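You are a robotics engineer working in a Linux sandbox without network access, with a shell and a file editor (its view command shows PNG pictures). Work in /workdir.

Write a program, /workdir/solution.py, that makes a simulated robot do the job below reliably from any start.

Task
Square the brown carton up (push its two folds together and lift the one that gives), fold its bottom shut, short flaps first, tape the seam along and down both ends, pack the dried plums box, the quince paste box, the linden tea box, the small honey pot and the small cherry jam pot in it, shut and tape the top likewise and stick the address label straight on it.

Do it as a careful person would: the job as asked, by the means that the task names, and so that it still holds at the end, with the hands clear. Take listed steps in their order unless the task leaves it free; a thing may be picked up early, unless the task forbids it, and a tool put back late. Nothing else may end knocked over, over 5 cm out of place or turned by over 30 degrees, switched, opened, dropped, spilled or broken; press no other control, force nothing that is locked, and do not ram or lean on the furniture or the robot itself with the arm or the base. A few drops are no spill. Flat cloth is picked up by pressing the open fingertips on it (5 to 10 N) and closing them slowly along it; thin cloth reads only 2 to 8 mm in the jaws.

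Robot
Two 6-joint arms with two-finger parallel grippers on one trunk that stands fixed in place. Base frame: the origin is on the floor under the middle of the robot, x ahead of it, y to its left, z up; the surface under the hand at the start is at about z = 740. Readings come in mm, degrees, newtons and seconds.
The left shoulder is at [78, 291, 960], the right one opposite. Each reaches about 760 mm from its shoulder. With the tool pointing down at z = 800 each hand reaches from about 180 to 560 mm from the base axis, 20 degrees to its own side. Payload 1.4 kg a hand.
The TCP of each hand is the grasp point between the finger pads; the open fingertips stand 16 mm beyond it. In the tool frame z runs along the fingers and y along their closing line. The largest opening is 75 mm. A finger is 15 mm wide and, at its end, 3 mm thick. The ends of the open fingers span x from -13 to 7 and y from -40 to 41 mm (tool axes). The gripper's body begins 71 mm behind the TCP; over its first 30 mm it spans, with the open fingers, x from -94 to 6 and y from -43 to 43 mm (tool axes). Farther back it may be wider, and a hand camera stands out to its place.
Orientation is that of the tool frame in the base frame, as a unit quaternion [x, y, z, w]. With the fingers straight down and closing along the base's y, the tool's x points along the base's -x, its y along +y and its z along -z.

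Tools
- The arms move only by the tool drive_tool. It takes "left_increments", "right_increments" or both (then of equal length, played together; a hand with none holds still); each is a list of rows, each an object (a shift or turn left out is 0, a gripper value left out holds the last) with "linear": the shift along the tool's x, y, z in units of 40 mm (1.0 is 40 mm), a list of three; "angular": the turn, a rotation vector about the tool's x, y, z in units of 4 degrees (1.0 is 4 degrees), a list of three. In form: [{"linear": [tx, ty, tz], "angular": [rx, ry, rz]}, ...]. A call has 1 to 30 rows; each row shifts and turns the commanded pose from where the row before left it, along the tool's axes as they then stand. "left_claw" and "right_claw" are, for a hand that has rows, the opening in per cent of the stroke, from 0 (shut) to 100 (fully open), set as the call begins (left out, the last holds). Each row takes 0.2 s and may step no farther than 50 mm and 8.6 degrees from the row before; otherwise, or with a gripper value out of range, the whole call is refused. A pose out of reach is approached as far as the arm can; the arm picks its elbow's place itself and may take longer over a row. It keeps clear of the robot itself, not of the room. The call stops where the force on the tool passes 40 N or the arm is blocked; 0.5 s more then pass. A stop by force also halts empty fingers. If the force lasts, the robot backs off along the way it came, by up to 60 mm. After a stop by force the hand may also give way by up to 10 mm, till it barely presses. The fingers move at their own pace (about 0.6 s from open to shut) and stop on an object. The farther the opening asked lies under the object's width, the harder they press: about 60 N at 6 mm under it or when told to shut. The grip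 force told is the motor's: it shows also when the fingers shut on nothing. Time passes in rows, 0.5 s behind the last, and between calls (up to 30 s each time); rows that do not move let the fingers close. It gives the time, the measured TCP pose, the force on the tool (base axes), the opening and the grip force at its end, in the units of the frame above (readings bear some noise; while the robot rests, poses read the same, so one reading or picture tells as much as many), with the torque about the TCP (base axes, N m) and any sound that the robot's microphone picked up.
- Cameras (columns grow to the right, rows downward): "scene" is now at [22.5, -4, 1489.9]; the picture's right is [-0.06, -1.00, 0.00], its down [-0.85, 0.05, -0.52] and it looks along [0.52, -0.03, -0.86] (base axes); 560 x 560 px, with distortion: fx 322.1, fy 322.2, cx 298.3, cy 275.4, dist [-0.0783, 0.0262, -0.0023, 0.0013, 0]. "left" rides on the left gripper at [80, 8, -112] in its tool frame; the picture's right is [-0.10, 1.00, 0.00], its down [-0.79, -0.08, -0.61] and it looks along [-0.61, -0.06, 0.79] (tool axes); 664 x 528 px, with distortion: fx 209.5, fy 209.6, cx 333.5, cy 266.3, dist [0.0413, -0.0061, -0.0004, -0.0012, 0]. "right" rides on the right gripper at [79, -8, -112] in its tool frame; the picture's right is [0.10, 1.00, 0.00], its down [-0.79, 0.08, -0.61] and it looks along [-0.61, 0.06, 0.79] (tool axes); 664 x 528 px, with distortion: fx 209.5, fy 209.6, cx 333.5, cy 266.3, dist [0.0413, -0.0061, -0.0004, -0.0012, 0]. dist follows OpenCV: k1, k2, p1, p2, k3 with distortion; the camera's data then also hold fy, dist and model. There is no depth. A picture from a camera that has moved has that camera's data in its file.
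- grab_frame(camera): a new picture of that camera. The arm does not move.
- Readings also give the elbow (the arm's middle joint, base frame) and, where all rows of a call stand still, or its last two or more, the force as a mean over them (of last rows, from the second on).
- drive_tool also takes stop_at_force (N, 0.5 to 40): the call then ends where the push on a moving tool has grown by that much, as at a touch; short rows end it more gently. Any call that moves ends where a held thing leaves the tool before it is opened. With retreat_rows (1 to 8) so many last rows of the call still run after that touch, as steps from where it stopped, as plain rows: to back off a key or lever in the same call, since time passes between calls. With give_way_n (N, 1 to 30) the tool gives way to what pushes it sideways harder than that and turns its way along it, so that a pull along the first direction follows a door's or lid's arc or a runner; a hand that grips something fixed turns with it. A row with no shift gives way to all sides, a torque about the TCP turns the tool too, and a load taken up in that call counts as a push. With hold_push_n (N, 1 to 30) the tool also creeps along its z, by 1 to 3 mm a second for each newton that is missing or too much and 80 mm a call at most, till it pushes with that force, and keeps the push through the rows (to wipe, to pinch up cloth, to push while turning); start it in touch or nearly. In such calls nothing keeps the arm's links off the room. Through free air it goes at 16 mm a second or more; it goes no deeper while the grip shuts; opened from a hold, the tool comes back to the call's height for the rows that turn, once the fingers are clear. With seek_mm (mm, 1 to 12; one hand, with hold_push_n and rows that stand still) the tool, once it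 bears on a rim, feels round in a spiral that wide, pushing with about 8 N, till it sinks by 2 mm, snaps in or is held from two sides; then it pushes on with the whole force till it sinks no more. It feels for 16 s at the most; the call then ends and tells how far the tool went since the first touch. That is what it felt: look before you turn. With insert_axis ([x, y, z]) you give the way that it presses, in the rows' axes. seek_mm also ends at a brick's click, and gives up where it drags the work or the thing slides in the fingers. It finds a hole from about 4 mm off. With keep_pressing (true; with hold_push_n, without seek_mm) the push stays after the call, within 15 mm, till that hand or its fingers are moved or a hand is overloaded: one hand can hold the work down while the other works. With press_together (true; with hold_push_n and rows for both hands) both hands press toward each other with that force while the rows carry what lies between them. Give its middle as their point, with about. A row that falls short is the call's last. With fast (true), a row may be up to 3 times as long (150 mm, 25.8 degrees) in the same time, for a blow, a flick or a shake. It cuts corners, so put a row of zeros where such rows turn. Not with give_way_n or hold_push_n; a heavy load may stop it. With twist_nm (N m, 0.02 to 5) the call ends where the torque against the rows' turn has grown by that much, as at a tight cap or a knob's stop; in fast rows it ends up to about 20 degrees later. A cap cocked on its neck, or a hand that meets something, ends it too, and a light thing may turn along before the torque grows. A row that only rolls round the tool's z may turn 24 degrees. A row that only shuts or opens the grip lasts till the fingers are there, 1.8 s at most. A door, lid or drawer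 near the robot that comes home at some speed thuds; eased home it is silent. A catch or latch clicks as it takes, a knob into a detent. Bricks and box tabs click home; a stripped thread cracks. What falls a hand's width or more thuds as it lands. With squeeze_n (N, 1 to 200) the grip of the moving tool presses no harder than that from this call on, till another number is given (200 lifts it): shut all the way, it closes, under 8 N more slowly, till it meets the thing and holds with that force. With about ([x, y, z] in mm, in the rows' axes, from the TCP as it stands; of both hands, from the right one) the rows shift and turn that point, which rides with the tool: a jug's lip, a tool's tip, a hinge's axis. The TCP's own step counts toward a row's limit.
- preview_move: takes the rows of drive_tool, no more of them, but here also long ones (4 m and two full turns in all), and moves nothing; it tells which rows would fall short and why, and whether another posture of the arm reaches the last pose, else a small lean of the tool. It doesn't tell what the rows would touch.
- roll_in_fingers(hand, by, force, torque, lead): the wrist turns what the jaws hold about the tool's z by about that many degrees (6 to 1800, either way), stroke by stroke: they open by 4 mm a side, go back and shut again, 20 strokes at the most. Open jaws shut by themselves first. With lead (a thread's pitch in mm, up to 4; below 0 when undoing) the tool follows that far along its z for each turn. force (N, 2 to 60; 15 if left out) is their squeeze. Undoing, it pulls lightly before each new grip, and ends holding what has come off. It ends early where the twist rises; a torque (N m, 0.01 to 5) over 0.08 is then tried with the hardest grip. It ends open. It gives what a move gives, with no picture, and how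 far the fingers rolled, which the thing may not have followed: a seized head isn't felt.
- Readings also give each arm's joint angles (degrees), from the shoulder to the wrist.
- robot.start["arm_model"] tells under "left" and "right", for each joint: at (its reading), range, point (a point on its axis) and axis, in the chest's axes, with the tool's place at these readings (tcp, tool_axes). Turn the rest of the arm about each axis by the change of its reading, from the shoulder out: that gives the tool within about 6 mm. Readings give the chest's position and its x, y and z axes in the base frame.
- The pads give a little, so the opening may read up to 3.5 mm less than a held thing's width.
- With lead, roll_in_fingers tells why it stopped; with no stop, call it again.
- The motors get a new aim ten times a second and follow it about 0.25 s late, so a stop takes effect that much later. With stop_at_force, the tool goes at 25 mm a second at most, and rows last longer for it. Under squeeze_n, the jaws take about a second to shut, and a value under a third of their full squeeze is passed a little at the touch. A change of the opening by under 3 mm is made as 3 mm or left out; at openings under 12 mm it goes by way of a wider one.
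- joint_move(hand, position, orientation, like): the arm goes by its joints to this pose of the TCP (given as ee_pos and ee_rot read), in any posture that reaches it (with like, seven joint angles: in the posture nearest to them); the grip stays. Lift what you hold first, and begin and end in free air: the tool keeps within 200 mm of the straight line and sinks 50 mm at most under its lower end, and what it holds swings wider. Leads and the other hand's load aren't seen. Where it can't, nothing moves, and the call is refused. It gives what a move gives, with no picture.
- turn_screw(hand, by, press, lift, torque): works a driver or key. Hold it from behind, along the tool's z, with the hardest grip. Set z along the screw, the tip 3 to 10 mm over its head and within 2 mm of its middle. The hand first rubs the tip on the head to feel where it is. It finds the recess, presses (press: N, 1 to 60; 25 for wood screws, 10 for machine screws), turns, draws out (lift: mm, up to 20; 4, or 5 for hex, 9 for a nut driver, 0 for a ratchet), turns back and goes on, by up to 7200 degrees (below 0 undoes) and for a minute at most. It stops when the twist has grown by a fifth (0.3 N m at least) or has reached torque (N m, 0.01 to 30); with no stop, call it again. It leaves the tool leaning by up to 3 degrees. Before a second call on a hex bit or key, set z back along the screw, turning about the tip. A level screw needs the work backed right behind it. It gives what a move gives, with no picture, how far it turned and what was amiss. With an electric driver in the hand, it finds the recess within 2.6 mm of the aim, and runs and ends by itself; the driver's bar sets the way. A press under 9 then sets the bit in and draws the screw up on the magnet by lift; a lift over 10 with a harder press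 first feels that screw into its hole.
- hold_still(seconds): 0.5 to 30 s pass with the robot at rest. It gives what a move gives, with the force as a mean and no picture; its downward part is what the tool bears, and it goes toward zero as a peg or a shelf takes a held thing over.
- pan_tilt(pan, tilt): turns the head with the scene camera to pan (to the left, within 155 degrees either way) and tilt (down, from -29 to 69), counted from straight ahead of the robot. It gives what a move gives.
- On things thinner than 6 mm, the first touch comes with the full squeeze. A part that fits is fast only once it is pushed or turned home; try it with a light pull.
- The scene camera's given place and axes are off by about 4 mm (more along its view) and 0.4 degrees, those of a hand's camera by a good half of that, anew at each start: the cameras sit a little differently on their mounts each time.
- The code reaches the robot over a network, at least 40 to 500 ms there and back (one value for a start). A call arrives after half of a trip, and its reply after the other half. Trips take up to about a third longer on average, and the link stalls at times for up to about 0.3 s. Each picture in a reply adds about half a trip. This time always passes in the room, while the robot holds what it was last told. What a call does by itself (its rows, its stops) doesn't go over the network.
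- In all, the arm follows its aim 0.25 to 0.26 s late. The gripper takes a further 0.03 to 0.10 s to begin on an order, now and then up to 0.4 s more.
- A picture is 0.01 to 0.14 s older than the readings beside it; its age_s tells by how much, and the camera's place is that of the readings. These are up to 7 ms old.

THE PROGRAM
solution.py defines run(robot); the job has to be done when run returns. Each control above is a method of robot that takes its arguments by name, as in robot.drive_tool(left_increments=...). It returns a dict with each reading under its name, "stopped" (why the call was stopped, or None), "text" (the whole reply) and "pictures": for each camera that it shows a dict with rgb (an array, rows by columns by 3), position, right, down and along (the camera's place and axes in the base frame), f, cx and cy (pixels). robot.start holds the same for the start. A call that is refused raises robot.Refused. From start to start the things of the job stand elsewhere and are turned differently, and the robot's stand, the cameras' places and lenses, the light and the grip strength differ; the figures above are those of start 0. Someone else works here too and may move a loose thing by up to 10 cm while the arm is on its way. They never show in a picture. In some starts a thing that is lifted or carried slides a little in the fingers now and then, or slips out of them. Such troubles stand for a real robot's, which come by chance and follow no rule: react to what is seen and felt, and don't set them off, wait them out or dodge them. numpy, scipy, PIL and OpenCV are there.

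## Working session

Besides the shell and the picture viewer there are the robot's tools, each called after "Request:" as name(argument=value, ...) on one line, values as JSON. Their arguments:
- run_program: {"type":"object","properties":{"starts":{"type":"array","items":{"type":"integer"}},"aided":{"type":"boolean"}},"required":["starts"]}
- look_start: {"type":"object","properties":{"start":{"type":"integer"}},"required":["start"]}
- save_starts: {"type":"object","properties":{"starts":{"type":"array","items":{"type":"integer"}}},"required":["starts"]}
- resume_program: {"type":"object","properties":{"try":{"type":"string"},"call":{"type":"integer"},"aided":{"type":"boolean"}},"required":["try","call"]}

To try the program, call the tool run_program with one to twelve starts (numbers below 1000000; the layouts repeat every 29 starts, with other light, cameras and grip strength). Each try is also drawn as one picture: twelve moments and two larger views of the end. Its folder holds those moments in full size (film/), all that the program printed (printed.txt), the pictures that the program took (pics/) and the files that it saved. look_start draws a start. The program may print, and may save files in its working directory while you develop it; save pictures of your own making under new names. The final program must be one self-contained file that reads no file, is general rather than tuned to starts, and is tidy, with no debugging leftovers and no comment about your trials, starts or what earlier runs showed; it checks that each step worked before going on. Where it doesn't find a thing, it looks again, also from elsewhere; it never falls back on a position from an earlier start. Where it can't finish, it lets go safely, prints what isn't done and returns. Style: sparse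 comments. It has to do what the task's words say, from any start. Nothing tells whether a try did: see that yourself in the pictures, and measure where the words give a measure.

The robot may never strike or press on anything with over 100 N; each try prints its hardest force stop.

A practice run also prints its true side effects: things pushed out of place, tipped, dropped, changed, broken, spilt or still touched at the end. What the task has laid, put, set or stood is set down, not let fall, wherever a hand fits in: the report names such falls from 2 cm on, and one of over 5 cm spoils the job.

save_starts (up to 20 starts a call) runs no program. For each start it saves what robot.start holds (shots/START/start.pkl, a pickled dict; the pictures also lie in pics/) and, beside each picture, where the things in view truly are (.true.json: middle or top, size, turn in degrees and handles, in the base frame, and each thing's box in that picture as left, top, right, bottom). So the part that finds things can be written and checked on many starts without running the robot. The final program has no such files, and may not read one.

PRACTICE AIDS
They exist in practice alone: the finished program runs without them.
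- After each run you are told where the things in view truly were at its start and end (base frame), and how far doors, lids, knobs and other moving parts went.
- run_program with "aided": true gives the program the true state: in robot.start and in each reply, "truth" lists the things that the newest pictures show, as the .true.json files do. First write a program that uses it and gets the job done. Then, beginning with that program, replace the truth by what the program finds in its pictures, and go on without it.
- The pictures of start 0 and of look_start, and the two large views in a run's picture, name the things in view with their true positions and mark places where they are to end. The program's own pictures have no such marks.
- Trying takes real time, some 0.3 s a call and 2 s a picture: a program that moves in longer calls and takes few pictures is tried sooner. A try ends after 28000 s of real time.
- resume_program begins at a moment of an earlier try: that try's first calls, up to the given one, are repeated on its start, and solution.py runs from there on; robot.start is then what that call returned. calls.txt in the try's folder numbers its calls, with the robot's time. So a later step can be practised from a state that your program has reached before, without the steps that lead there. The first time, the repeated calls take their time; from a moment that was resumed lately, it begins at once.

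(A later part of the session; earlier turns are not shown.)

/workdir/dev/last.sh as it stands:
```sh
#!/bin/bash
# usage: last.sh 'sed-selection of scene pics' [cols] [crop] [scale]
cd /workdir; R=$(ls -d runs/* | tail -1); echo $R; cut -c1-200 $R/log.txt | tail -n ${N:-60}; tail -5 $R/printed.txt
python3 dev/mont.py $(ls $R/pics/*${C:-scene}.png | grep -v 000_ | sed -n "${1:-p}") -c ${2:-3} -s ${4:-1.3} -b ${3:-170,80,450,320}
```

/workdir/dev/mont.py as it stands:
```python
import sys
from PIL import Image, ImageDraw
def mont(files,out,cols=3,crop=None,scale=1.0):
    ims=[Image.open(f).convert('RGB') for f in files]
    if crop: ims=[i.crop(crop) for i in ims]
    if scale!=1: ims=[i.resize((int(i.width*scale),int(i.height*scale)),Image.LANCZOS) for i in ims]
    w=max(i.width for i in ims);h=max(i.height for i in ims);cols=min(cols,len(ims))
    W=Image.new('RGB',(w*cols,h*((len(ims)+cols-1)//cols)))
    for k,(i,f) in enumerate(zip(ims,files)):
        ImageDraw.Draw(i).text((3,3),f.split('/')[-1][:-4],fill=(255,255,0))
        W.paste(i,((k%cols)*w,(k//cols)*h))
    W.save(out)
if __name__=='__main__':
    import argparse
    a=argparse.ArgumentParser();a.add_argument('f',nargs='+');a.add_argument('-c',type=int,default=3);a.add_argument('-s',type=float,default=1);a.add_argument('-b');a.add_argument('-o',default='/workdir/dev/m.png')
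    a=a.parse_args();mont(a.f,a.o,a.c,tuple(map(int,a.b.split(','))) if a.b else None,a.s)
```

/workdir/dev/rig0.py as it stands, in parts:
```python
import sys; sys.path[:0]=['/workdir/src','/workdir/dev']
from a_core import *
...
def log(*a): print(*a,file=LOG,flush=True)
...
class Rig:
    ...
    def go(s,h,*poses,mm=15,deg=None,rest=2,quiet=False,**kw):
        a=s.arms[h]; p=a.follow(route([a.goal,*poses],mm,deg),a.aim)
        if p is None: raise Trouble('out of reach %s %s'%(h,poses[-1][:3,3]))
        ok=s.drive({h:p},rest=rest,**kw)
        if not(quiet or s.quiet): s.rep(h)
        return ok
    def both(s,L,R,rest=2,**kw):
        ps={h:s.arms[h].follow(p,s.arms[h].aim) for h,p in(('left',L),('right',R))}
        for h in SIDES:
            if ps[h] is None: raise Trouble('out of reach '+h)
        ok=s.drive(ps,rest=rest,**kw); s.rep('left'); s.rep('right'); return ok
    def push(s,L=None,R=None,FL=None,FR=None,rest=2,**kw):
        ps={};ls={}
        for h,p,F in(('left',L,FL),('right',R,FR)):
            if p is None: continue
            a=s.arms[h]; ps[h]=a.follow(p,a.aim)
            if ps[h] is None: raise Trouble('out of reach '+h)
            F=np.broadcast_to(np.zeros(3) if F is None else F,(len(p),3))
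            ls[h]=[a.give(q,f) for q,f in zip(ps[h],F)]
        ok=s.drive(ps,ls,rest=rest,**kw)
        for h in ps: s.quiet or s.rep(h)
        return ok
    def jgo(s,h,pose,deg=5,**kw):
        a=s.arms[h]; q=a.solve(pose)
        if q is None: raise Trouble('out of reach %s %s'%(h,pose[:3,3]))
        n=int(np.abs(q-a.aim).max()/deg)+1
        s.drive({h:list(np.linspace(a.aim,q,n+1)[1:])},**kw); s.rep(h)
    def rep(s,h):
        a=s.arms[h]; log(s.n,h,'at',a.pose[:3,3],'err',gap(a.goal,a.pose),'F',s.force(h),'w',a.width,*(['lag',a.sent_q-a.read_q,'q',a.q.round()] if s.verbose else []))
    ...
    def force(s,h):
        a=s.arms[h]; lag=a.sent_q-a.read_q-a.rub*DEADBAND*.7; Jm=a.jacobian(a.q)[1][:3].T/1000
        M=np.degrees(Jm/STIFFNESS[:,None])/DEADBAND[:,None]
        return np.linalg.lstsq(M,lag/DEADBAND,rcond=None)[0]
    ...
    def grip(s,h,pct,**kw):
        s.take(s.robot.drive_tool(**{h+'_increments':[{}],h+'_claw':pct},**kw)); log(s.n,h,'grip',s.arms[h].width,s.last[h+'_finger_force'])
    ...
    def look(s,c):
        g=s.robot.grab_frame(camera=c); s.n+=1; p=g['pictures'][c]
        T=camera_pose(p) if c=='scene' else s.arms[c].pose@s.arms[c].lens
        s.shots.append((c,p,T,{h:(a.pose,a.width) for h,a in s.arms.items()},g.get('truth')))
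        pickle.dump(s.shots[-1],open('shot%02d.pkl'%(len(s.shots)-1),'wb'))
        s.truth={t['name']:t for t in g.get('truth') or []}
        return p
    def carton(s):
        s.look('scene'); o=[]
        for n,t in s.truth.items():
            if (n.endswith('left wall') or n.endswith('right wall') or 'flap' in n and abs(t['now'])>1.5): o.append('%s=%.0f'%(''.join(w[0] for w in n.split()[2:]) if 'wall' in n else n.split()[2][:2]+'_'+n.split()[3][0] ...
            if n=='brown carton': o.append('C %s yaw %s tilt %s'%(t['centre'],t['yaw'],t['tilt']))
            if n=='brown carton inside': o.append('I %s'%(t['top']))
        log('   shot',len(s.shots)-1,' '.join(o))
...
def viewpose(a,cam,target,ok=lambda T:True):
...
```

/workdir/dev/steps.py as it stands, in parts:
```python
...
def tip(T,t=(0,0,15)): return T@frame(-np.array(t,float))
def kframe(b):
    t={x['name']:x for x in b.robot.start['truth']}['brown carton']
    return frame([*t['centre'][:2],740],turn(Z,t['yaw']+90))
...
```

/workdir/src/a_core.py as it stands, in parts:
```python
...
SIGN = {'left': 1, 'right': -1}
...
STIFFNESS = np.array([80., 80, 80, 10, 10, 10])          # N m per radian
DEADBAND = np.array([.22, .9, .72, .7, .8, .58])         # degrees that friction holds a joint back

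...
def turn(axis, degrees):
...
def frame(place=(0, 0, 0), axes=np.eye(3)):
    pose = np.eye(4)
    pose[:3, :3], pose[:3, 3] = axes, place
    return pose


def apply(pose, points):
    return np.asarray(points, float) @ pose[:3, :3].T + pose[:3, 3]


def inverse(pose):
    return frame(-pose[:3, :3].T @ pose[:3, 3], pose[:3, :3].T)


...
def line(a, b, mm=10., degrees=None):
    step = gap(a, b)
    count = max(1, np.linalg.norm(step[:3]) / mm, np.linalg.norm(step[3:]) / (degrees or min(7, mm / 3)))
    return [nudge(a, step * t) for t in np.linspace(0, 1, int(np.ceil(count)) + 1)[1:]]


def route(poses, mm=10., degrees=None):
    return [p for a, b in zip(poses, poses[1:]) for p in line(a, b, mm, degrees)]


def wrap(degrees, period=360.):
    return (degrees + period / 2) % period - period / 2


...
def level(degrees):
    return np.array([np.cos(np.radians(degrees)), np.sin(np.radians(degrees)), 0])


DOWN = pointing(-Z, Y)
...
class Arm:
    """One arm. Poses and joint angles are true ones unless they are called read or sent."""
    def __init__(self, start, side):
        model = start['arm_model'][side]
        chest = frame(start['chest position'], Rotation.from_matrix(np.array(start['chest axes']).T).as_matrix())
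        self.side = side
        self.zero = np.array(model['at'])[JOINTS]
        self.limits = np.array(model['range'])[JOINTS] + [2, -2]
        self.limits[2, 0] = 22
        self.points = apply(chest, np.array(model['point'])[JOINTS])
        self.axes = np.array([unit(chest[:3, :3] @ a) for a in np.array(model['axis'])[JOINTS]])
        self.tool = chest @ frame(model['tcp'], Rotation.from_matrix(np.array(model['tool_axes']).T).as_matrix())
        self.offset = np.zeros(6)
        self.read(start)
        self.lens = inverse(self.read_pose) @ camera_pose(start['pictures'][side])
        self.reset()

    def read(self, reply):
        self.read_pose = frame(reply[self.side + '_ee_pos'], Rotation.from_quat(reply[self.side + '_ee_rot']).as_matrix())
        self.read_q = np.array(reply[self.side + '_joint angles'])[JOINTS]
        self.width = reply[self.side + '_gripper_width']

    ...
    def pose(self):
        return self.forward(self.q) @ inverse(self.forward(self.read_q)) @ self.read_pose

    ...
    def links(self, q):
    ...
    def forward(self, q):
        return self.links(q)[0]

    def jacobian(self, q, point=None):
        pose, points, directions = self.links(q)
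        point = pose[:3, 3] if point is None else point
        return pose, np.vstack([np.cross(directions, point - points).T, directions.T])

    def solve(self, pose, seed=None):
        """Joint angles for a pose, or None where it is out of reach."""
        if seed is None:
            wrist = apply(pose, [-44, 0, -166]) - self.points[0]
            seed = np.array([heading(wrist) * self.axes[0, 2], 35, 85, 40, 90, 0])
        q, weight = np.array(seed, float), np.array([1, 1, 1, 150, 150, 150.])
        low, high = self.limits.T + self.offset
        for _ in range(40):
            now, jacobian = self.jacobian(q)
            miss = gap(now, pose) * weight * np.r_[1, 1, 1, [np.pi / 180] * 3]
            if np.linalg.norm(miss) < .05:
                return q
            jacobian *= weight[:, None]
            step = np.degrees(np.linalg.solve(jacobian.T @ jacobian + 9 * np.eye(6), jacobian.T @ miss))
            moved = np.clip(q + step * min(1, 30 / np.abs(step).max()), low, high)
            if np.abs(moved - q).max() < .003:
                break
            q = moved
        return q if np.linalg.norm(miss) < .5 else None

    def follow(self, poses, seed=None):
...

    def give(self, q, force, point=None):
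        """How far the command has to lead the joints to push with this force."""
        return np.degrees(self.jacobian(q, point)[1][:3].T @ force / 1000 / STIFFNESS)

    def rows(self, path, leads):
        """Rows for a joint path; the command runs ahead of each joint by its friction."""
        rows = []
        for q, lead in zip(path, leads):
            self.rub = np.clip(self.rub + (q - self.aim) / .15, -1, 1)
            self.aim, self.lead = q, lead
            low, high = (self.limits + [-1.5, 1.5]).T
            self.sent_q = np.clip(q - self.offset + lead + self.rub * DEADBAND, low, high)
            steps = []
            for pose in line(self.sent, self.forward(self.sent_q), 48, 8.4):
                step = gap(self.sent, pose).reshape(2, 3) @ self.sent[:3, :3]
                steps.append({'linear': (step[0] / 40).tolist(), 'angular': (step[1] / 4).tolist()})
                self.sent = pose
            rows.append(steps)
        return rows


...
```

```bash
cd /workdir && dev/last.sh 'p' 4 170,80,450,320 1.2
```

```text
runs/015_start6
1 left grip 0.0 40.5
2 right grip 0.0 40.0
lean 28 5
   shot 0 C [459.0, 19.0, 742.0] yaw -95.0 tilt 0 I [414.0, 23.0, 819.0] rw=2 lw=2
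   shot 1 C [460.0, 19.0, 742.0] yaw -94.0 tilt 0 I [415.0, 22.0, 819.0] rw=2 lw=2
   shot 2 C [460.0, 18.0, 742.0] yaw -94.0 tilt 0 I [416.0, 22.0, 819.0] rw=3 lw=3
15 left at [457.  125.8 757. ] err [-5.8 -6.2  6.7 -1.3  2.   1.2] F [ -3.2 -29.6  -6.2] w 0.0
15 right at [ 444.4 -231.5  761.3] err [13.6 19.9 -0.6  3.6 -2.7 -1.3] F [ 1.4 24.9  3.4] w 0.0
lean 17 17
   shot 4 C [458.0, 26.0, 742.0] yaw -89.0 tilt 0 I [414.0, 25.0, 819.0] lw=2 rw=2
   shot 5 C [458.0, 26.0, 742.0] yaw -89.0 tilt 0 I [414.0, 25.0, 819.0] lw=2 rw=2
   shot 6 C [458.0, 26.0, 742.0] yaw -89.0 tilt 0 I [414.0, 25.0, 819.0] lw=2 rw=2
28 left at [447.1 130.7 755.9] err [-3.1 -6.3  4.6 -0.7  0.9  0.6] F [ -0.9 -29.1  -5.3] w 0.0
28 right at [ 443.5 -227.6  759.4] err [-1.5 20.5 -2.   3.6  0.4 -0.2] F [ 0.5 24.8  3.6] w 0.0
lean 28 28
   shot 8 C [458.0, 31.0, 742.0] yaw -89.0 tilt 0 I [414.0, 30.0, 819.0] lw=2 rw=2
   shot 9 C [458.0, 30.0, 742.0] yaw -89.0 tilt 0 I [414.0, 29.0, 819.0] lw=2 rw=2
   shot 10 C [458.0, 29.0, 742.0] yaw -88.0 tilt 0 I [414.0, 28.0, 819.0] lw=2 rw=2
41 left at [438.2 137.8 757.5] err [-2.7 -7.   7.3 -1.4  1.5  1.5] F [  1.1 -29.5  -6.1] w 0.0
41 right at [ 460.7 -226.4  758.7] err [-2.  18.6 -1.5  3.1  0.6 -0.4] F [-1.9 25.2  2.7] w 0.0
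lean 28 17
   shot 12 C [453.0, 33.0, 742.0] yaw -87.0 tilt 0 I [408.0, 30.0, 819.0] rw=2 lw=2
   shot 13 C [452.0, 32.0, 742.0] yaw -87.0 tilt 0 I [408.0, 30.0, 819.0] rw=2 lw=2
   shot 14 C [452.0, 32.0, 742.0] yaw -87.0 tilt 0 I [408.0, 29.0, 819.0] rw=2 lw=2
54 left at [439.6 140.1 757.8] err [-0.2 -7.4  7.5 -1.8  0.6  0.7] F [  1.4 -29.3  -5.8] w 0.0
54 right at [ 466.1 -219.8  758.3] err [-2.2 19.4 -3.1  2.3  0.4 -0. ] F [-1.9 24.9  4.2] w 0.0
lean 45 45
   shot 16 C [453.0, 35.0, 742.0] yaw -80.0 tilt 0 I [409.0, 27.0, 818.0] rw=2 lw=2
   shot 17 C [453.0, 35.0, 742.0] yaw -80.0 tilt 0 I [409.0, 27.0, 818.0] lw=2 rw=2
   shot 18 C [453.0, 35.0, 742.0] yaw -80.0 tilt 0 I [409.0, 27.0, 818.0] lw=2 rw=2
67 left at [410.1  85.  786.7] err [-10.  -73.9  39.1 -15.2  -1.2  -7.6] F [-0.4  0.2  0.7] w 0.0
67 right at [ 445.4 -129.4  808.2] err [-38.  104.2  50.6  18.6  14.1  -0. ] F [ 0.7  1.  -0.4] w 0.0
lean 17 5
   shot 20 C [450.0, 42.0, 742.0] yaw -79.0 tilt 0 I [406.0, 33.0, 819.0] rw=2 lw=2
   shot 21 C [450.0, 42.0, 742.0] yaw -79.0 tilt 0 I [406.0, 33.0, 819.0] rw=2 lw=2
   shot 22 C [452.0, 42.0, 744.0] yaw -78.0 tilt 1 I [408.0, 34.0, 821.0] rw=2 lw=2
80 left at [412.9 141.8 757.1] err [-3.  -3.6  5.7 -0.5  1.2  0.9] F [  6.6 -29.4  -6.4] w 0.0
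80 right at [ 504.4 -200.2  764.4] err [ 1.  26.3  2.5  3.1 -0.3 -1.5] F [-6.1 23.9  0.5] w 0.0
```

```bash
cd /workdir
cat > solution.py <<'E'
import sys; sys.path.insert(0,'/workdir/dev')
from steps import *
def run(robot):
    b=Rig(robot); K=kframe(b); b.quiet=True
    b.grip('left',0); b.grip('right',0)
    up=frame([0,0,90]); D=-Z*4
    t=np.linspace(0,1,6)[1:]
    ll,rl=30,6
    L=lambda out=0,z=0,ll=ll:K@tip(frame([0,113+out,z-2],turn(X,-ll)@DOWN))
    R=lambda out=0,z=0,rl=rl:K@tip(frame([0,-263-out,z-1],turn(X,rl)@DOWN))
    y=K[:3,1]
    b.go('left',up@L(6)); b.go('right',up@R(12))
    b.go('left',L(6,15),L(6,2)); b.go('right',R(12,15),R(12,2))
    b.push(L=[L(6)]*3,FL=np.outer([.4,.7,1],D))
    b.push([L(6-6*s) for s in t],[R(12-12*s) for s in t],D,0)
    for f0,f,z0,z in((0,8,0,0),(8,8,0,8),(8,8,8,16),(8,12,16,16),(12,16,16,16),(16,20,16,16),(20,24,16,16),(24,28,16,16),(28,32,16,16)):
        F=f0+(f-f0)*t
        b.push([L() for s in t],[R(0,z0+(z-z0)*s) for s in t],D-np.outer(F,y),np.outer(F,y)); log('F',f,z); b.carton(); b.rep('right')
        if b.truth['brown carton left wall']['now']>3.5: break
    else: return
    Ra=lambda a:R(-150*(1-np.cos(np.radians(a))),150*np.sin(np.radians(a))-5,np.interp(a,[8,30,90],[rl,20,45]))
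    a0=8
    for a in (14,22,40,60,90):
        A=np.linspace(a0,a,9)[1:]; a0=a; F=np.interp(A,[8,14,30,60],[f,f/2,4,2])
        b.push([L(0,0,np.interp(x,[0,70,90],[30,30,35])) for x in A],[Ra(x) for x in A],D-np.outer(F,y),np.outer(F,y)); log(a); b.carton(); b.rep('right')
    b.push(R=line(b.right.goal,frame([0,-100,0])@b.right.goal,5)); b.carton()
    robot.hold_still(seconds=10); b.carton()
E
```

```text
(no output)
```

Request:
run_program(starts=[6], aided=true)

```text
start 6: the program ran to its end; ended at 69 s after 35 calls; force stops 0; side effects: sk parcel right is still touched; sk parcel left is still touched; picture: runs/016_start6/film.png
truly, at the start (base frame, mm): brown carton middle [463.0, 11.0, 742.0], turned -97.0 degrees; dried plums box middle [415.0, 216.0, 758.0], turned 133.0 degrees; brown carton inside top [419.0, 16.0, 818.0], turned -97.0 degrees; quince paste box middle [590.0, 430.0, 754.0], turned 40.0 degrees; linden tea box middle [691.0, 184.0, 760.0], turned 124.0 degrees; small honey pot middle [400.0, -522.0, 761.0], turned 72.0 degrees; small cherry jam pot middle [490.0, -545.0, 761.0], turned 7.0 degrees; address label middle [524.0, 295.0, 815.0], turned -102.0 degrees; red tape gun middle [520.0, -357.0, 769.0], turned 13.0 degrees; brown carton right bottom flap middle [355.0, -162.0, 744.0], turned to -0.0 degrees (shut 90.0, open 0.0); brown carton right wall middle [440.0, -173.0, 744.0], turned to 2.0 degrees (shut 90.0, open 0.0); label feeder middle [550.0, 290.0, 777.0], turned -102.0 degrees; brown carton right top flap middle [524.0, -184.0, 744.0], turned to -0.0 degrees (shut 90.0, open 0.0); brown carton back bottom flap middle [356.0, -127.0, 751.0], turned to 0.0 degrees (shut 90.0,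 open 0.0); brown carton back wall middle [444.0, -138.0, 751.0], turned to 178.0 degrees (shut 90.0, open 0.0)
truly, at the end (base frame, mm): brown carton middle [464.0, 13.0, 761.0], turned -95.0 degrees; dried plums box middle [415.0, 216.0, 758.0], turned 133.0 degrees; brown carton inside top [421.0, 30.0, 836.0], turned -95.0 degrees; quince paste box middle [590.0, 430.0, 754.0], turned 40.0 degrees; linden tea box middle [691.0, 184.0, 760.0], turned 124.0 degrees; small honey pot middle [400.0, -522.0, 761.0], turned 72.0 degrees; small cherry jam pot middle [490.0, -545.0, 761.0], turned 7.0 degrees; address label middle [524.0, 295.0, 815.0], turned -102.0 degrees; brown carton left wall middle [469.0, 70.0, 798.0], turned to 35.4 degrees (shut 90.0, open 0.0); brown carton right wall middle [450.0, -149.0, 833.0], turned to 35.4 degrees (shut 90.0, open 0.0); brown carton left top flap middle [554.0, 63.0, 798.0], turned to 0.0 degrees (shut 90.0, open 0.0); brown carton right top flap middle [534.0, -156.0, 833.0], turned to 0.1 degrees (shut 90.0, open 0.0); brown carton left bottom flap middle [384.0, 77.0, 798.0], turned to 0.0 degrees (shut 90.0, open 0.0); brown carton back wall middle [455.0, -91.0, 871.0], turned to 144.6 degrees (shut 90.0, open 0.0); brown carton right bottom flap middle [365.0, -141.0, 833.0], turned to -0.0 degrees (shut 90.0, open 0.0); brown carton front top flap middle [552.0, 5.0, 761.0], turned to 0.0 degrees (shut 90.0, open 0.0)
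truly, parts that move: brown carton right bottom flap turns from 90 (shut) to 0 (open) degrees: -0 at the start, -0 to -0 on the way, -0 at the end; brown carton right wall turns from 90 (shut) to 0 (open) degrees: 2 at the start, 2 to 50.6 on the way, 35.4 at the end; brown carton right top flap turns from 90 (shut) to 0 (open) degrees: -0 at the start, -0 to 0.1 on the way, 0.1 at the end; brown carton back bottom flap turns from 90 (shut) to 0 (open) degrees: 0 at the start, 0 to 0 on the way, 0 at the end; brown carton back wall turns from 90 (shut) to 0 (open) degrees: 178 at the start, 129.4 to 178 on the way, 144.6 at the end; brown carton left bottom flap turns from 90 (shut) to 0 (open) degrees: 0 at the start, 0 to 0 on the way, 0 at the end; brown carton left wall turns from 90 (shut) to 0 (open) degrees: 2 at the start, 2 to 50.6 on the way, 35.4 at the end; brown carton front bottom flap turns from 90 (shut) to 0 (open) degrees: 0 at the start, 0 to 0 on the way, 0 at the end
```

```bash
cd /workdir && dev/last.sh 'p' 4 170,80,450,320 1.2
```

```text
runs/016_start6
1 left grip 0.0 40.5
2 right grip 0.0 40.0
F 8 0
   shot 0 C [463.0, 18.0, 742.0] yaw -97.0 tilt 0 I [418.0, 23.0, 819.0] rw=2 lw=2
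11 right at [ 434.2 -238.7  757.8] err [ 3.5 12.9  3.9  2.3 -0.8 -0.1] F [ 0.7  5.3 -0.1] w 0.0
F 8 8
   shot 1 C [462.0, 19.0, 742.0] yaw -97.0 tilt 0 I [417.0, 24.0, 819.0] rw=2 lw=2
13 right at [ 431.2 -238.6  760.3] err [ 0.4 13.  -1.7  2.3  0.1 -0.2] F [0.8 5.  2.6] w 0.0
F 8 16
   shot 2 C [462.0, 19.0, 744.0] yaw -97.0 tilt 1 I [417.0, 26.0, 821.0] rw=2 lw=2
15 right at [ 430.8 -238.1  766.4] err [ 0.1 13.5 -3.5  2.3 -0.  -0.4] F [0.7 4.8 3.8] w 0.0
F 12 16
   shot 3 C [462.0, 19.0, 744.0] yaw -97.0 tilt 1 I [417.0, 26.0, 821.0] rw=2 lw=2
17 right at [ 431.4 -236.8  767.4] err [ 0.7 14.8 -2.5  2.5 -0.1 -0.4] F [1.1 8.5 3.5] w 0.0
F 16 16
   shot 4 C [460.0, 18.0, 744.0] yaw -97.0 tilt 1 I [416.0, 25.0, 821.0] rw=2 lw=2
19 right at [ 430.2 -236.3  768. ] err [-0.5 15.3 -1.9  2.7  0.2 -0.5] F [ 1.6 12.5  3.2] w 0.0
F 20 16
   shot 5 C [460.0, 17.0, 742.0] yaw -97.0 tilt 0 I [416.0, 22.0, 819.0] rw=6 lw=6
21 right at [ 429.2 -235.6  770.6] err [-1.6 16.   0.6  2.9  0.5 -0.5] F [ 2.5 16.4  2. ] w 0.0
14
   shot 6 C [460.0, 13.0, 744.0] yaw -96.0 tilt 1 I [416.0, 19.0, 820.0] rw=9 lw=9
23 right at [ 433.4 -241.5  783.6] err [ 2.2  6.7 -1.5  0.8 -0.1 -0.4] F [1.  7.8 2.9] w 0.0
22
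   shot 7 C [460.0, 13.0, 750.0] yaw -97.0 tilt 4 I [416.0, 24.0, 826.0] lw=9 rw=9
25 right at [ 431.8 -241.2  803. ] err [-0.   1.9 -1.7 -0.7  0.3 -0.3] F [1.1 5.6 4. ] w 0.0
40
   shot 8 C [459.0, 15.0, 761.0] yaw -98.0 tilt 10 I [416.0, 34.0, 836.0] lw=8 rw=8
27 right at [ 427.3 -235.6  836.8] err [ -7.2 -14.3  -7.3  -4.5   1.4  -0.2] F [1.7 5.5 5.4] w 0.0
60
   shot 9 C [462.0, 12.0, 743.0] yaw -96.0 tilt 1 I [417.0, 18.0, 820.0] lw=51 rw=51
29 right at [ 438.8 -213.9  868.5] err [ -0.3 -30.3  -8.   -7.2   0.2  -1.4] F [1.4 9.2 1.2] w 0.0
90
   shot 10 C [462.0, 19.0, 785.0] yaw -97.0 tilt 23 I [419.0, 53.0, 855.0] rw=48 lw=48
31 right at [ 450.  -113.3  897.6] err [ 2.1 -1.6  3.  -0.2 -0.8 -0.3] F [ 0.1  2.9 -0.4] w 0.0
   shot 11 C [464.0, 13.0, 761.0] yaw -95.0 tilt 10 I [421.0, 30.0, 836.0] lw=35 rw=35
   shot 12 C [464.0, 13.0, 761.0] yaw -95.0 tilt 10 I [421.0, 30.0, 836.0] lw=35 rw=35
```

```bash
cd /workdir
for r in runs/00[2-8]*; do echo $r $(ls $r | tr '\n' ' ' | cut -c1-150); done; python3 - <<'E'
import pickle,numpy as np
s=pickle.load(open('/workdir/shots/12/start.pkl','rb'))
print(s['arm_model']['right']['range'],s['arm_model']['right']['at'])
E
```

```text
runs/003_start12 pics
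runs/004_start12 calls.txt film film.png pics printed.txt solution.py
runs/005_start12 cal.pkl calls.txt film film.png fit.pkl pics printed.txt solution.py
runs/005_start41 cal.pkl calls.txt film film.png fit.pkl pics printed.txt solution.py
runs/006_start12 calls.txt film film.png log.txt pics printed.txt shot00.pkl shot01.pkl shot02.pkl shot03.pkl shot04.pkl shot05.pkl shot06.pkl shot07.pkl shot08.pkl sh
runs/007_start12 calls.txt film film.png log.txt pics printed.txt shot00.pkl shot01.pkl solution.py
runs/008_start12 calls.txt film film.png log.txt pics printed.txt shot00.pkl shot01.pkl shot02.pkl shot03.pkl shot04.pkl shot05.pkl shot06.pkl shot07.pkl shot08.pkl sh
[[-148.0, 173.0], [-88.0, 118.0], [0.0, 0.0], [2.0, 175.0], [-88.0, 88.0], [2.0, 178.0], [-118.0, 118.0]] [-28.49, 6.68, 0.0, 104.08, 69.88, 90.14, -27.86]
```

```bash
cd /workdir && python3 dev/mont.py $(ls runs/006_start12/pics/*.png | grep -v 000_ | grep -v scene| head -12) -c 4 -s 0.55
```

```text
(no output)
```

View /workdir/dev/m.png

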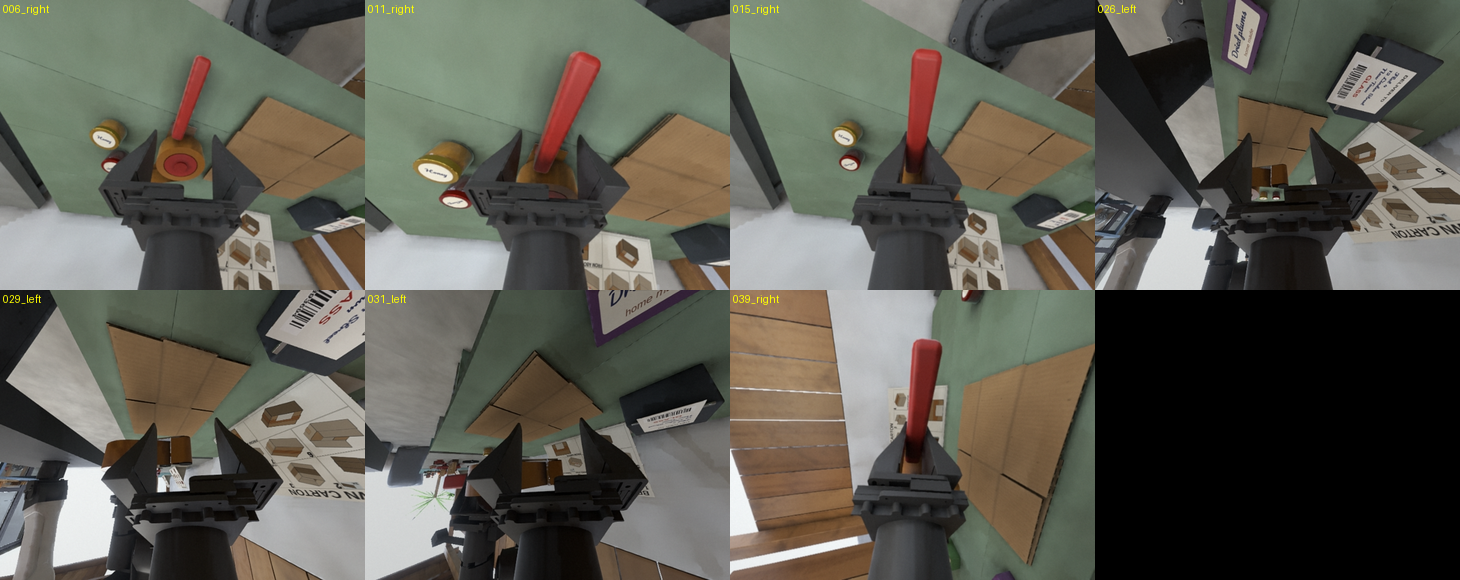

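```bash
cd /workdir && python3 - <<'E'
s=open('src/a_core.py').read()
s=s.replace("        self.offset = np.zeros(6)\n","        self.offset = np.zeros(6)\n        self.weight, self.middle = 0., np.zeros(3)      # of what is held, in the tool frame\n")
s=s.replace("""            low, high = (self.limits + [-1.5, 1.5]).T
""","""            if self.weight:
                lead = lead + self.give(q, Z * self.weight, self.middle)
            low, high = (self.limits + [-1.5, 1.5]).T
""")
s=s.replace("""        return np.degrees(self.jacobian(q, point)[1][:3].T @ force / 1000 / STIFFNESS)""","""        return np.degrees(self.jacobian(q, point)[1][:3].T @ force / 1000 / STIFFNESS)""")
s=s.replace("def jacobian(self, q, point=None):","def jacobian(self, q, point=(0, 0, 0)):").replace("point = pose[:3, 3] if point is None else point","point = apply(pose, point)").replace("def give(self, q, force, point=None):","def give(self, q, force, point=(0, 0, 0)):").replace("to push with this force.","to push with this force at a point of the tool.")
open('src/a_core.py','w').write(s)
s=open('dev/rig0.py').read()
s=s.replace("FL=None,FR=None,rest=2,**kw","FL=None,FR=None,rest=2,at={},**kw").replace("a.give(q,f) for","a.give(q,f,at.get(h,(0,0,0))) for")
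open('dev/rig0.py','w').write(s)
E
cat >> dev/steps.py <<'E'
ROLLER=np.array([206,-33,0.])
def gframe(b):
    t={x['name']:x for x in b.robot.start['truth']}['red tape gun']
    return frame(t['centre'],turn(Z,t['yaw']))@frame([-66.7,-17.7,0])
GRIP=frame([12,0,-3],turn(Y,-35)@DOWN)
def pickgun(b,G,GRIP=GRIP):
    T=G@GRIP; a=b.right
    b.jgo('right',frame([0,0,110])@T); b.go('right',T@frame([0,0,-50]),T,mm=12,rest=4); b.grip('right',0)
    a.weight=5; a.middle=apply(inverse(GRIP),[100,10,0])
    b.go('right',frame([0,0,20])@T,mm=4); b.go('right',frame([0,0,200])@T,rest=5)
def gunpose(p,th,out=-90,GRIP=GRIP):
    z=level(out); return frame(p,np.c_[-Z,np.cross(z,-Z),z]@turn(Z,-th))@frame(-ROLLER)@GRIP
E
cat > solution.py <<'E'
import sys; sys.path.insert(0,'/workdir/dev')
from steps import *
def run(robot):
    b=Rig(robot); b.verbose=True
    pickgun(b,gframe(b))
    at={'right':apply(inverse(GRIP),ROLLER)}
    def to(p,th,F=(0,0,0),mm=8):
        b.push(R=line(b.right.goal,gunpose(p,th),mm),FR=np.array(F,float),at=at,rest=4)
        log('   roller',apply(b.right.pose,at['right']),b.last['right_ft_force']); b.look('left')
    b.jgo('right',gunpose([480,-110,860],-20),deg=4,rest=5)
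    b.jgo('left',viewpose(b.left,np.array([430,70,830.]),[430,-110,780],lambda T:T[2,3]>810))
    to([480,-110,790],-20); to([480,-110,764],-20); to([480,-110,764],-20,(0,0,-6))
    to([440,-110,764],-20,(0,0,-6)); to([400,-110,764],-20,(0,0,-6))
    to([380,-110,795],-20); to([380,-110,795],0); to([380,-110,795],20); to([380,-110,795],40); to([360,-110,800],50)
    to([330,-110,830],50)
E
python3 - <<'E'
import sys; sys.path.insert(0,'/workdir/dev')
import os; os.chdir('/tmp')
from steps import *
st=pickle.load(open('/workdir/shots/12/start.pkl','rb')); a=Arm(st,'right')
for p,th in(([480,-110,860],-20),([480,-110,764],-20),([380,-110,795],-20),([380,-110,795],40),([330,-110,830],50)): print(a.solve(gunpose(p,th)))
E
```

```text
[ 5.  14.  99.  40.7 37.  97.8]
[  5.   21.  112.9  19.8  37.   97.8]
[  6.8  -3.  133.7  20.8  37.8 100.5]
None
None
```

```bash
cd /workdir && cat > /tmp/scan.py <<'E'
import sys; sys.path.insert(0,'/workdir/dev')
import os; os.chdir('/tmp')
from steps import *
st=pickle.load(open('/workdir/shots/12/start.pkl','rb')); a=Arm(st,'right')
for lam in (0,20,35,50):
  GR=frame([12,0,-3],turn(Y,-lam)@DOWN)
  for c in ([400,0],[400,-60],[450,-30],[370,-60]):
    row=[]
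    for out in (-150,-135,-120,-105,-90,-75,-60,-45):
        s=np.cross(level(out),Z); s=-np.cross(level(out),-Z); C=np.r_[c,0]; m=99; worst=None
        for u,z,psi in((-122,785,-10),(-122,853,-10),(0,853,20),(122,853,52),(122,780,55),(135,770,25)):
            best=None
            for seed in (None,[0,20,100,20,40,90]):
                q=a.solve(gunpose(C+s*u+Z*z,-psi,out,GR),seed)
                if q is not None: break
            if q is None: m=-1; break
            mm=np.minimum(q-a.limits[:,0],a.limits[:,1]-q)
            if mm.min()<m: m=mm.min(); worst=mm.argmin()+1
        row.append('%4s'%('-' if m<0 else '%.0f/j%d'%(m,worst)))
    print(lam,c,' '.join('%7s'%r for r in row))
E
python3 /tmp/scan.py
```

```text
0 [400, 0]       -       -       -       -       -       -       -       -
0 [400, -60]       -       -       -       -       -       -       -       -
0 [450, -30]       -       -       -       -       -       -       -       -
0 [370, -60]       -       -       -       -       -       -       -       -
20 [400, 0]       -       -       -       -       -       -       -       -
20 [400, -60]       -       -       -       -       -       -       -       -
20 [450, -30]       -       -       -       -       -       -       -       -
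20 [370, -60]       -       -       -       -       -       -       -       -
35 [400, 0]       -       -       -       -       -       -       -       -
35 [400, -60]       -       -       -       -       -       -       -       -
35 [450, -30]       -       -       -       -       -       -       -       -
35 [370, -60]       -       -       -       -       -       -       -       -
50 [400, 0]       -       -       -       -       -       -       -       -
50 [400, -60]       -       -       -       -       -       -       -       -
50 [450, -30]       -       -       -       -       -       -       -       -
50 [370, -60]       -       -       -       -       -       -       -       -
```

```bash
cd /tmp && python3 - <<'E'
import sys; sys.path.insert(0,'/workdir/dev')
from steps import *
np.set_printoptions(precision=3,suppress=True)
for k,h in((12,'right'),(3,'left')):
    st=pickle.load(open('/workdir/shots/%d/start.pkl'%k,'rb')); a=Arm(st,h)
    T,p,d=a.links(np.array([0,0,90,0,90,0.])); print(np.c_[p,d]); print(T[:3]); print(st['chest position'])
E
cd /workdir; python3 - <<'E'
import pickle,numpy as np
print(np.array([pickle.load(open('/workdir/shots/%d/start.pkl'%k,'rb'))['chest position'] for k in range(29)]).std(0))
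E
```

```text
[[  60.1   -300.     919.1      0.       0.       1.   ]
 [  80.1   -299.954  960.      -0.       1.       0.   ]
 [  80.134 -299.995 1223.996   -0.       1.      -0.   ]
 [ 325.076 -299.995 1284.014   -0.       1.       0.   ]
 [ 399.139 -300.036 1323.551   -0.      -0.      -1.   ]
 [ 434.383 -299.993 1284.029    1.       0.      -0.   ]]
[[  -0.      -0.       1.     565.375]
 [  -0.       1.       0.    -299.993]
 [  -1.      -0.      -0.    1240.062]]
[0.1, 0.0, 960.0]
[[  60.1    299.9    919.1      0.       0.      -1.   ]
 [  80.111  299.815  960.       0.       1.       0.   ]
 [  80.14   299.899 1223.97     0.       1.      -0.   ]
 [ 325.176  299.866 1283.946    0.       1.      -0.   ]
 [ 399.091  299.904 1323.371    0.       0.       1.   ]
 [ 434.484  299.84  1283.878   -1.       0.       0.   ]]
[[  -0.       0.       1.     565.486]
 [  -0.       1.      -0.     299.837]
 [  -1.      -0.      -0.    1239.866]]
[0.1, -0.1, 960.0]
[0.11601796 0.10194307 0.10076993]
```

```bash
cd /workdir && python3 - <<'E'
s=open('src/a_core.py').read()
i=s.index("    def solve(self"); j=s.index("    def give(self")
s=s[:i]+'''    def joints(self, poses):
        """Joint angles for many poses, and how many degrees each pose is from the nearest limit."""
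        poses = np.asarray(poses)
        axes = poses[..., :3, :3]
        wrist = poses[..., :3, 3] + axes @ WRIST - self.points[0] * [1, 1, 0]
        pan = np.arctan2(wrist[..., 1], wrist[..., 0])
        out = np.stack([np.cos(pan), np.sin(pan), 0 * pan], -1)
        side = np.cross(Z, out)
        along = axes[..., 2]
        dip = np.arctan2(-along[..., 2], (along * out).sum(-1))
        reach = np.hypot(wrist[..., 0], wrist[..., 1]) - 20 - HAND_LINK * np.cos(dip)
        rise = wrist[..., 2] - self.points[1, 2] + HAND_LINK * np.sin(dip)
        span = np.hypot(reach, rise)
        bend = np.arccos(np.clip((span ** 2 - UPPER_ARM ** 2 - FOREARM ** 2) / (2 * UPPER_ARM * FOREARM), -1, 1))
        shoulder = np.arctan2(reach, rise) - np.arctan2(FOREARM * np.sin(bend), UPPER_ARM + FOREARM * np.cos(bend))
        below = -out * np.sin(dip)[..., None] - Z * np.cos(dip)[..., None]
        roll = np.arctan2(-(below * axes[..., 1]).sum(-1), (below * axes[..., 0]).sum(-1))
        sway = np.arcsin(np.clip((along * side).sum(-1), -1, 1))
        mirror = -SIGN[self.side]
        q = np.degrees(np.stack([pan * mirror, shoulder, bend, dip - shoulder - bend, -sway * mirror, roll * mirror], -1))
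        q = wrap(q + [0, 0, ELBOW_KINK, 90 - ELBOW_KINK, 90, 0])
        read = q - self.offset
        return q, np.minimum(read - self.limits[:, 0], self.limits[:, 1] - read).min(-1)

    def solve(self, poses):
        """Joint angles for a pose or a path, or None where any of it is out of reach."""
        q, room = self.joints(poses)
        return q if room.min() >= 0 else None

'''+s[j:]
s=s.replace("DEADBAND = np","""UPPER_ARM, FOREARM, HAND_LINK, ELBOW_KINK = 264., 252.2, 74., 13.76
WRIST = np.array([-44., 0, -166.3])                      # where the last two joint axes meet, in the tool frame
DEADBAND = np""")
open('src/a_core.py','w').write(s)
s=open('dev/rig0.py').read()
s=s.replace("a.follow(route([a.goal,*poses],mm,deg),a.aim)","a.solve(route([a.goal,*poses],mm,deg))").replace("s.arms[h].follow(p,s.arms[h].aim)","s.arms[h].solve(p)").replace("a.follow(p,a.aim)","a.solve(p)")
open('dev/rig0.py','w').write(s)
E
cd /tmp && python3 - <<'E'
import sys; sys.path.insert(0,'/workdir/dev')
from steps import *
np.set_printoptions(precision=2,suppress=True)
for k,h in((12,'right'),(3,'left')):
    st=pickle.load(open('/workdir/shots/%d/start.pkl'%k,'rb')); a=Arm(st,h)
    Q=np.array([[10,20,100,30,60,40],[-30,50,60,-30,120,-80],[40,-20,140,60,20,100.]])
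    print(a.joints([a.forward(q) for q in Q])[0]-Q)
E
cat > /tmp/scan.py <<'E'
import sys; sys.path.insert(0,'/workdir/dev')
import os; os.chdir('/tmp')
from steps import *
st=pickle.load(open('/workdir/shots/12/start.pkl','rb'))
outs=range(-180,180,15)
print(' '*24,' '.join('%4d'%o for o in outs))
for h in ('right','left'):
 a=Arm(st,h)
 for lam in (-20,0,35,55,90,125,145,180):
  GR=frame([12,0,-3],turn(Y,-lam)@DOWN) if lam<=90 else frame([12,0,-3],turn(Y,lam-180)@DOWN@turn(Z,180))
  for c in ([380,-30],[460,-30],[430,-130]):
    row=[]
    for out in outs:
        s=-np.cross(level(out),-Z); C=np.r_[c,0]
        q,room=a.joints([gunpose(C+s*u+Z*z,-psi,out,GR) for u,z,psi in((-122,785,-10),(-122,853,-10),(0,853,20),(122,853,52),(122,780,55),(135,770,25))])
        row.append('%4s'%('.' if room.min()<-10 else '%.0f'%room.min()))
    if any(r.strip()!='.' for r in row): print('%-24s'%('%s %d %s'%(h,lam,c)),' '.join(row))
E
python3 /tmp/scan.py
```

```text
[[-0.01  0.01 -0.03  0.02 -0.   -0.01]
 [ 0.01  0.01 -0.03  0.02  0.   -0.01]
 [-0.03  0.04 -0.03  0.07  0.   -0.09]]
[[ 0.02  0.01  0.02 -0.03  0.01  0.01]
 [ 0.    0.04 -0.03  0.01 -0.    0.  ]
 [ 0.03 -0.02 -0.   -0.05  0.    0.07]]
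                         -180 -165 -150 -135 -120 -105  -90  -75  -60  -45  -30  -15    0   15   30   45   60   75   90  105  120  135  150  165
right 125 [380, -30]        .    .    .    .   -8   -9    .    .    .    .    .    .    .    .    .    .    .    .    .    .    .    .    .    .
right 125 [460, -30]        .    .    .   -8   -8   -8    .    .    .    .    .    .    .    .    .    .    .    .    .    .    .    .    .    .
right 125 [430, -130]       .    .    .   -8  -10    .    .    .    .    .    .    .    .    .    .    .    .    .    .    .    .    .    .    .
right 145 [380, -30]        .    .   -8   19   25   -8   -8    .    .    .    .    .    .    .    .    .    .    .    .    .    .    .    .    .
right 145 [460, -30]        .   -8    5   26   -8   -8   -8    .    .    .    .    .    .    .    .    .    .    .    .    .    .    .    .    .
right 145 [430, -130]       .   -4   19   24   -8   -8    .    .    .    .    .    .    .    .    .    .    .    .    .    .    .    .    .    .
right 180 [380, -30]        0    9   17    8   -5    .    .    .    .    .    .    .    .    .    .    .    .    .    .    .    .    .    .   -8
right 180 [460, -30]       -8   18   23   10   -4    .    .    .    .    .    .    .    .    .    .    .    .    .    .    .    .    .   -8   -8
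right 180 [430, -130]       7   17    7   -7    .    .    .    .    .    .    .    .    .    .    .    .    .    .    .    .    .    .   -8   -1
left 35 [430, -130]         .   -8    .    .    .    .    .    .    .    .    .    .    .    .    .    .    .    .    .    .    .    .    .    .
left 125 [380, -30]         .    .    .    .    .    .    .    .    .    .    .    .    .    .    .    .    .    .    .    .    .    .   -8   -8
left 125 [460, -30]        -8    .    .    .    .    .    .    .    .    .    .    .    .    .    .    .    .    .    .    .    .    .   -8   -8
left 125 [430, -130]       -8    .    .    .    .    .    .    .    .    .    .    .    .    .    .    .    .    .    .    .    .   -8   -8   -8
left 145 [380, -30]        -8    .    .    .    .    .    .    .    .    .    .    .    .    .    .    .    .    .    .    .   -8   20   26   -8
left 145 [460, -30]        -8   -8    .    .    .    .    .    .    .    .    .    .    .    .    .    .    .    .    .    .   -8   -8   21   -8
left 145 [430, -130]       -8   -8    .    .    .    .    .    .    .    .    .    .    .    .    .    .    .    .    .   -8   -8    1   -8   -8
left 180 [380, -30]         .    .    .    .    .    .    .    .    .    .    .    .    .    .    .    .    .   -8   -8   14   18   16    3    .
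left 180 [460, -30]         .    .    .    .    .    .    .    .    .    .    .    .    .    .    .    .    .   -8   -8   -8   20   25   15    1
left 180 [430, -130]        .    .    .    .    .    .    .    .    .    .    .    .    .    .    .    .   -8   -8   -8   -8   28   26   12   -8
```

```bash
cd /workdir
cat >> dev/steps.py <<'E'
BACK=frame([25,0,-3],turn(Y,-20)@DOWN@turn(Z,180))
def regrasp(b,G2):
    a=b.right; T=G2@GRIP
    b.go('right',frame([0,0,100])@T,mm=12); b.go('right',frame([0,0,10])@T,frame([0,0,-3])@T,mm=6); a.weight=0; b.push(R=[T]*3)
    b.grip('right',100); b.go('right',frame([0,0,120])@T); b.look('scene'); t=b.truth['red tape gun']; log(t)
    G=frame(t['centre'],turn(Z,t['yaw']))@frame([-66.7,-17.7,0])
    pickgun(b,G,BACK)
E
cat > solution.py <<'E'
import sys; sys.path.insert(0,'/workdir/dev')
from steps import *
def run(robot):
    b=Rig(robot); b.verbose=True
    pickgun(b,gframe(b))
    regrasp(b,frame([335,-330,769],turn(Z,-88)))
    at={'right':apply(inverse(BACK),ROLLER)}
    C=np.array([470,-150,0]); s=level(135)
    def to(u,z,th,F=0,mm=8):
        b.push(R=line(b.right.goal,gunpose(C+s*u+Z*z,th,-135,BACK),mm),FR=-Z*F,at=at,rest=4)
        log('   roller',apply(b.right.pose,at['right']),b.last['right_ft_force']); b.look('left')
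    b.jgo('right',gunpose(C+Z*900,-20,-135,BACK),deg=4,rest=5)
    b.jgo('left',viewpose(b.left,np.array([500,70,850.]),C+s*50+Z*780,lambda T:T[2,3]>810))
    to(0,790,-20); to(0,764,-20); to(0,764,-20,6)
    to(40,764,-20,6); to(90,764,-20,6)
    to(110,795,-20); to(110,795,0); to(110,795,20); to(110,795,40); to(130,800,45)
    to(150,830,45)
E
cd /tmp; python3 - <<'E'
import sys; sys.path.insert(0,'/workdir/dev')
from steps import *
st=pickle.load(open('/workdir/shots/12/start.pkl','rb')); a=Arm(st,'right')
C=np.array([470,-150,0]); s=level(135)
for u,z,th in((0,900,-20),(0,764,-20),(110,795,40),(150,830,45)): print(a.solve(gunpose(C+s*u+Z*z,th,-135,BACK)))
G=frame([335,-330,769],turn(Z,-88))
for g in(GRIP,BACK): print(a.joints([G@g,frame([0,0,200])@G@g]))
E
```

```text
[ 20.2 -12.5 120.6   1.5  73.2 -27. ]
[ 20.2   0.1 143.5 -34.   73.2 -27. ]
[ -2.2  25.4 122.4 -29.   33.   17. ]
[  0.4  20.1 126.5 -30.7  33.6  24.8]
(array([[  3.6,  23.1, 133.7,  24.4, 125. ,  92. ],
       [  3.6,   0.9, 108. ,  72.3, 125. ,  92. ]]), array([24. , 13.7]))
(array([[  9. ,  27.8, 133.4,  21.4, 109.8, -82.5],
       [  9. ,   2.3, 111.2,  69. , 109.8, -82.5]]), array([33.5, 17. ]))
```

Request:
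run_program(starts=[12], aided=true)

```text
start 12: the program ran to its end; ended at 105 s after 41 calls; force stops 0; side effects: sk tape gun is still touched; picture: runs/017_start12/film.png
truly, at the start (base frame, mm): brown carton middle [440.0, 25.0, 742.0], turned -90.0 degrees; dried plums box middle [327.0, 244.0, 758.0], turned 77.0 degrees; brown carton inside top [395.0, 25.0, 818.0], turned -90.0 degrees; quince paste box middle [357.0, 420.0, 754.0], turned -6.0 degrees; linden tea box middle [530.0, 435.0, 760.0], turned -176.0 degrees; small honey pot middle [483.0, -488.0, 761.0], turned 83.0 degrees; small cherry jam pot middle [563.0, -473.0, 761.0], turned 130.0 degrees; address label middle [550.0, 240.0, 815.0], turned -90.0 degrees; red tape gun middle [456.0, -341.0, 769.0], turned 2.0 degrees; brown carton left bottom flap middle [355.0, 60.0, 748.0], turned to 0.0 degrees (shut 90.0, open 0.0); brown carton front bottom flap middle [351.0, 25.0, 742.0], turned to 0.0 degrees (shut 90.0, open 0.0); brown carton left wall middle [440.0, 60.0, 748.0], turned to 2.0 degrees (shut 90.0, open 0.0); brown carton right bottom flap middle [355.0, -160.0, 744.0], turned to -0.0 degrees (shut 90.0, open 0.0); brown carton left top flap middle [525.0, 60.0, 748.0], turned to 0.0 degrees (shut 90.0, open 0.0); brown carton back bottom flap middle [351.0, -125.0, 751.0], turned to 0.0 degrees (shut 90.0, open 0.0); label feeder middle [576.0, 240.0, 777.0], turned -90.0 degrees
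truly, at the end (base frame, mm): dried plums box middle [327.0, 244.0, 758.0], turned 77.0 degrees; brown carton inside top [395.0, 25.0, 818.0], turned -90.0 degrees; linden tea box middle [530.0, 435.0, 760.0], turned -176.0 degrees; small honey pot middle [483.0, -488.0, 761.0], turned 83.0 degrees; small cherry jam pot middle [563.0, -473.0, 761.0], turned 130.0 degrees; address label middle [550.0, 240.0, 815.0], turned -90.0 degrees; red tape gun middle [464.0, -152.0, 880.0], turned 136.0 degrees; brown carton back wall middle [440.0, -125.0, 751.0], turned to 178.0 degrees (shut 90.0, open 0.0); brown carton back top flap middle [529.0, -125.0, 751.0], turned to 0.0 degrees (shut 90.0, open 0.0); brown carton back bottom flap middle [351.0, -125.0, 751.0], turned to 0.0 degrees (shut 90.0, open 0.0); brown carton left wall middle [440.0, 60.0, 748.0], turned to 2.0 degrees (shut 90.0, open 0.0); brown carton front bottom flap middle [351.0, 25.0, 742.0], turned to -0.0 degrees (shut 90.0, open 0.0); brown carton right top flap middle [525.0, -160.0, 744.0], turned to 0.0 degrees (shut 90.0, open 0.0); brown carton left top flap middle [525.0, 60.0, 748.0], turned to 0.0 degrees (shut 90.0, open 0.0); brown carton left bottom flap middle [355.0, 60.0, 748.0], turned to 0.0 degrees (shut 90.0, open 0.0); label feeder middle [576.0, 240.0, 777.0], turned -90.0 degrees
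truly, parts that move: brown carton left bottom flap turns from 90 (shut) to 0 (open) degrees: 0 at the start, 0 to 0 on the way, 0 at the end; brown carton front bottom flap turns from 90 (shut) to 0 (open) degrees: 0 at the start, 0 to 0 on the way, -0 at the end; brown carton left wall turns from 90 (shut) to 0 (open) degrees: 2 at the start, 2 to 2 on the way, 2 at the end; brown carton right bottom flap turns from 90 (shut) to 0 (open) degrees: -0 at the start, -0 to -0 on the way, 0 at the end; brown carton left top flap turns from 90 (shut) to 0 (open) degrees: 0 at the start, 0 to 0 on the way, 0 at the end; brown carton back bottom flap turns from 90 (shut) to 0 (open) degrees: 0 at the start, 0 to 0 on the way, 0 at the end; brown carton right wall turns from 90 (shut) to 0 (open) degrees: 2 at the start, 2 to 2 on the way, 2 at the end; brown carton back wall turns from 90 (shut) to 0 (open) degrees: 178 at the start, 178 to 178 on the way, 178 at the end
```

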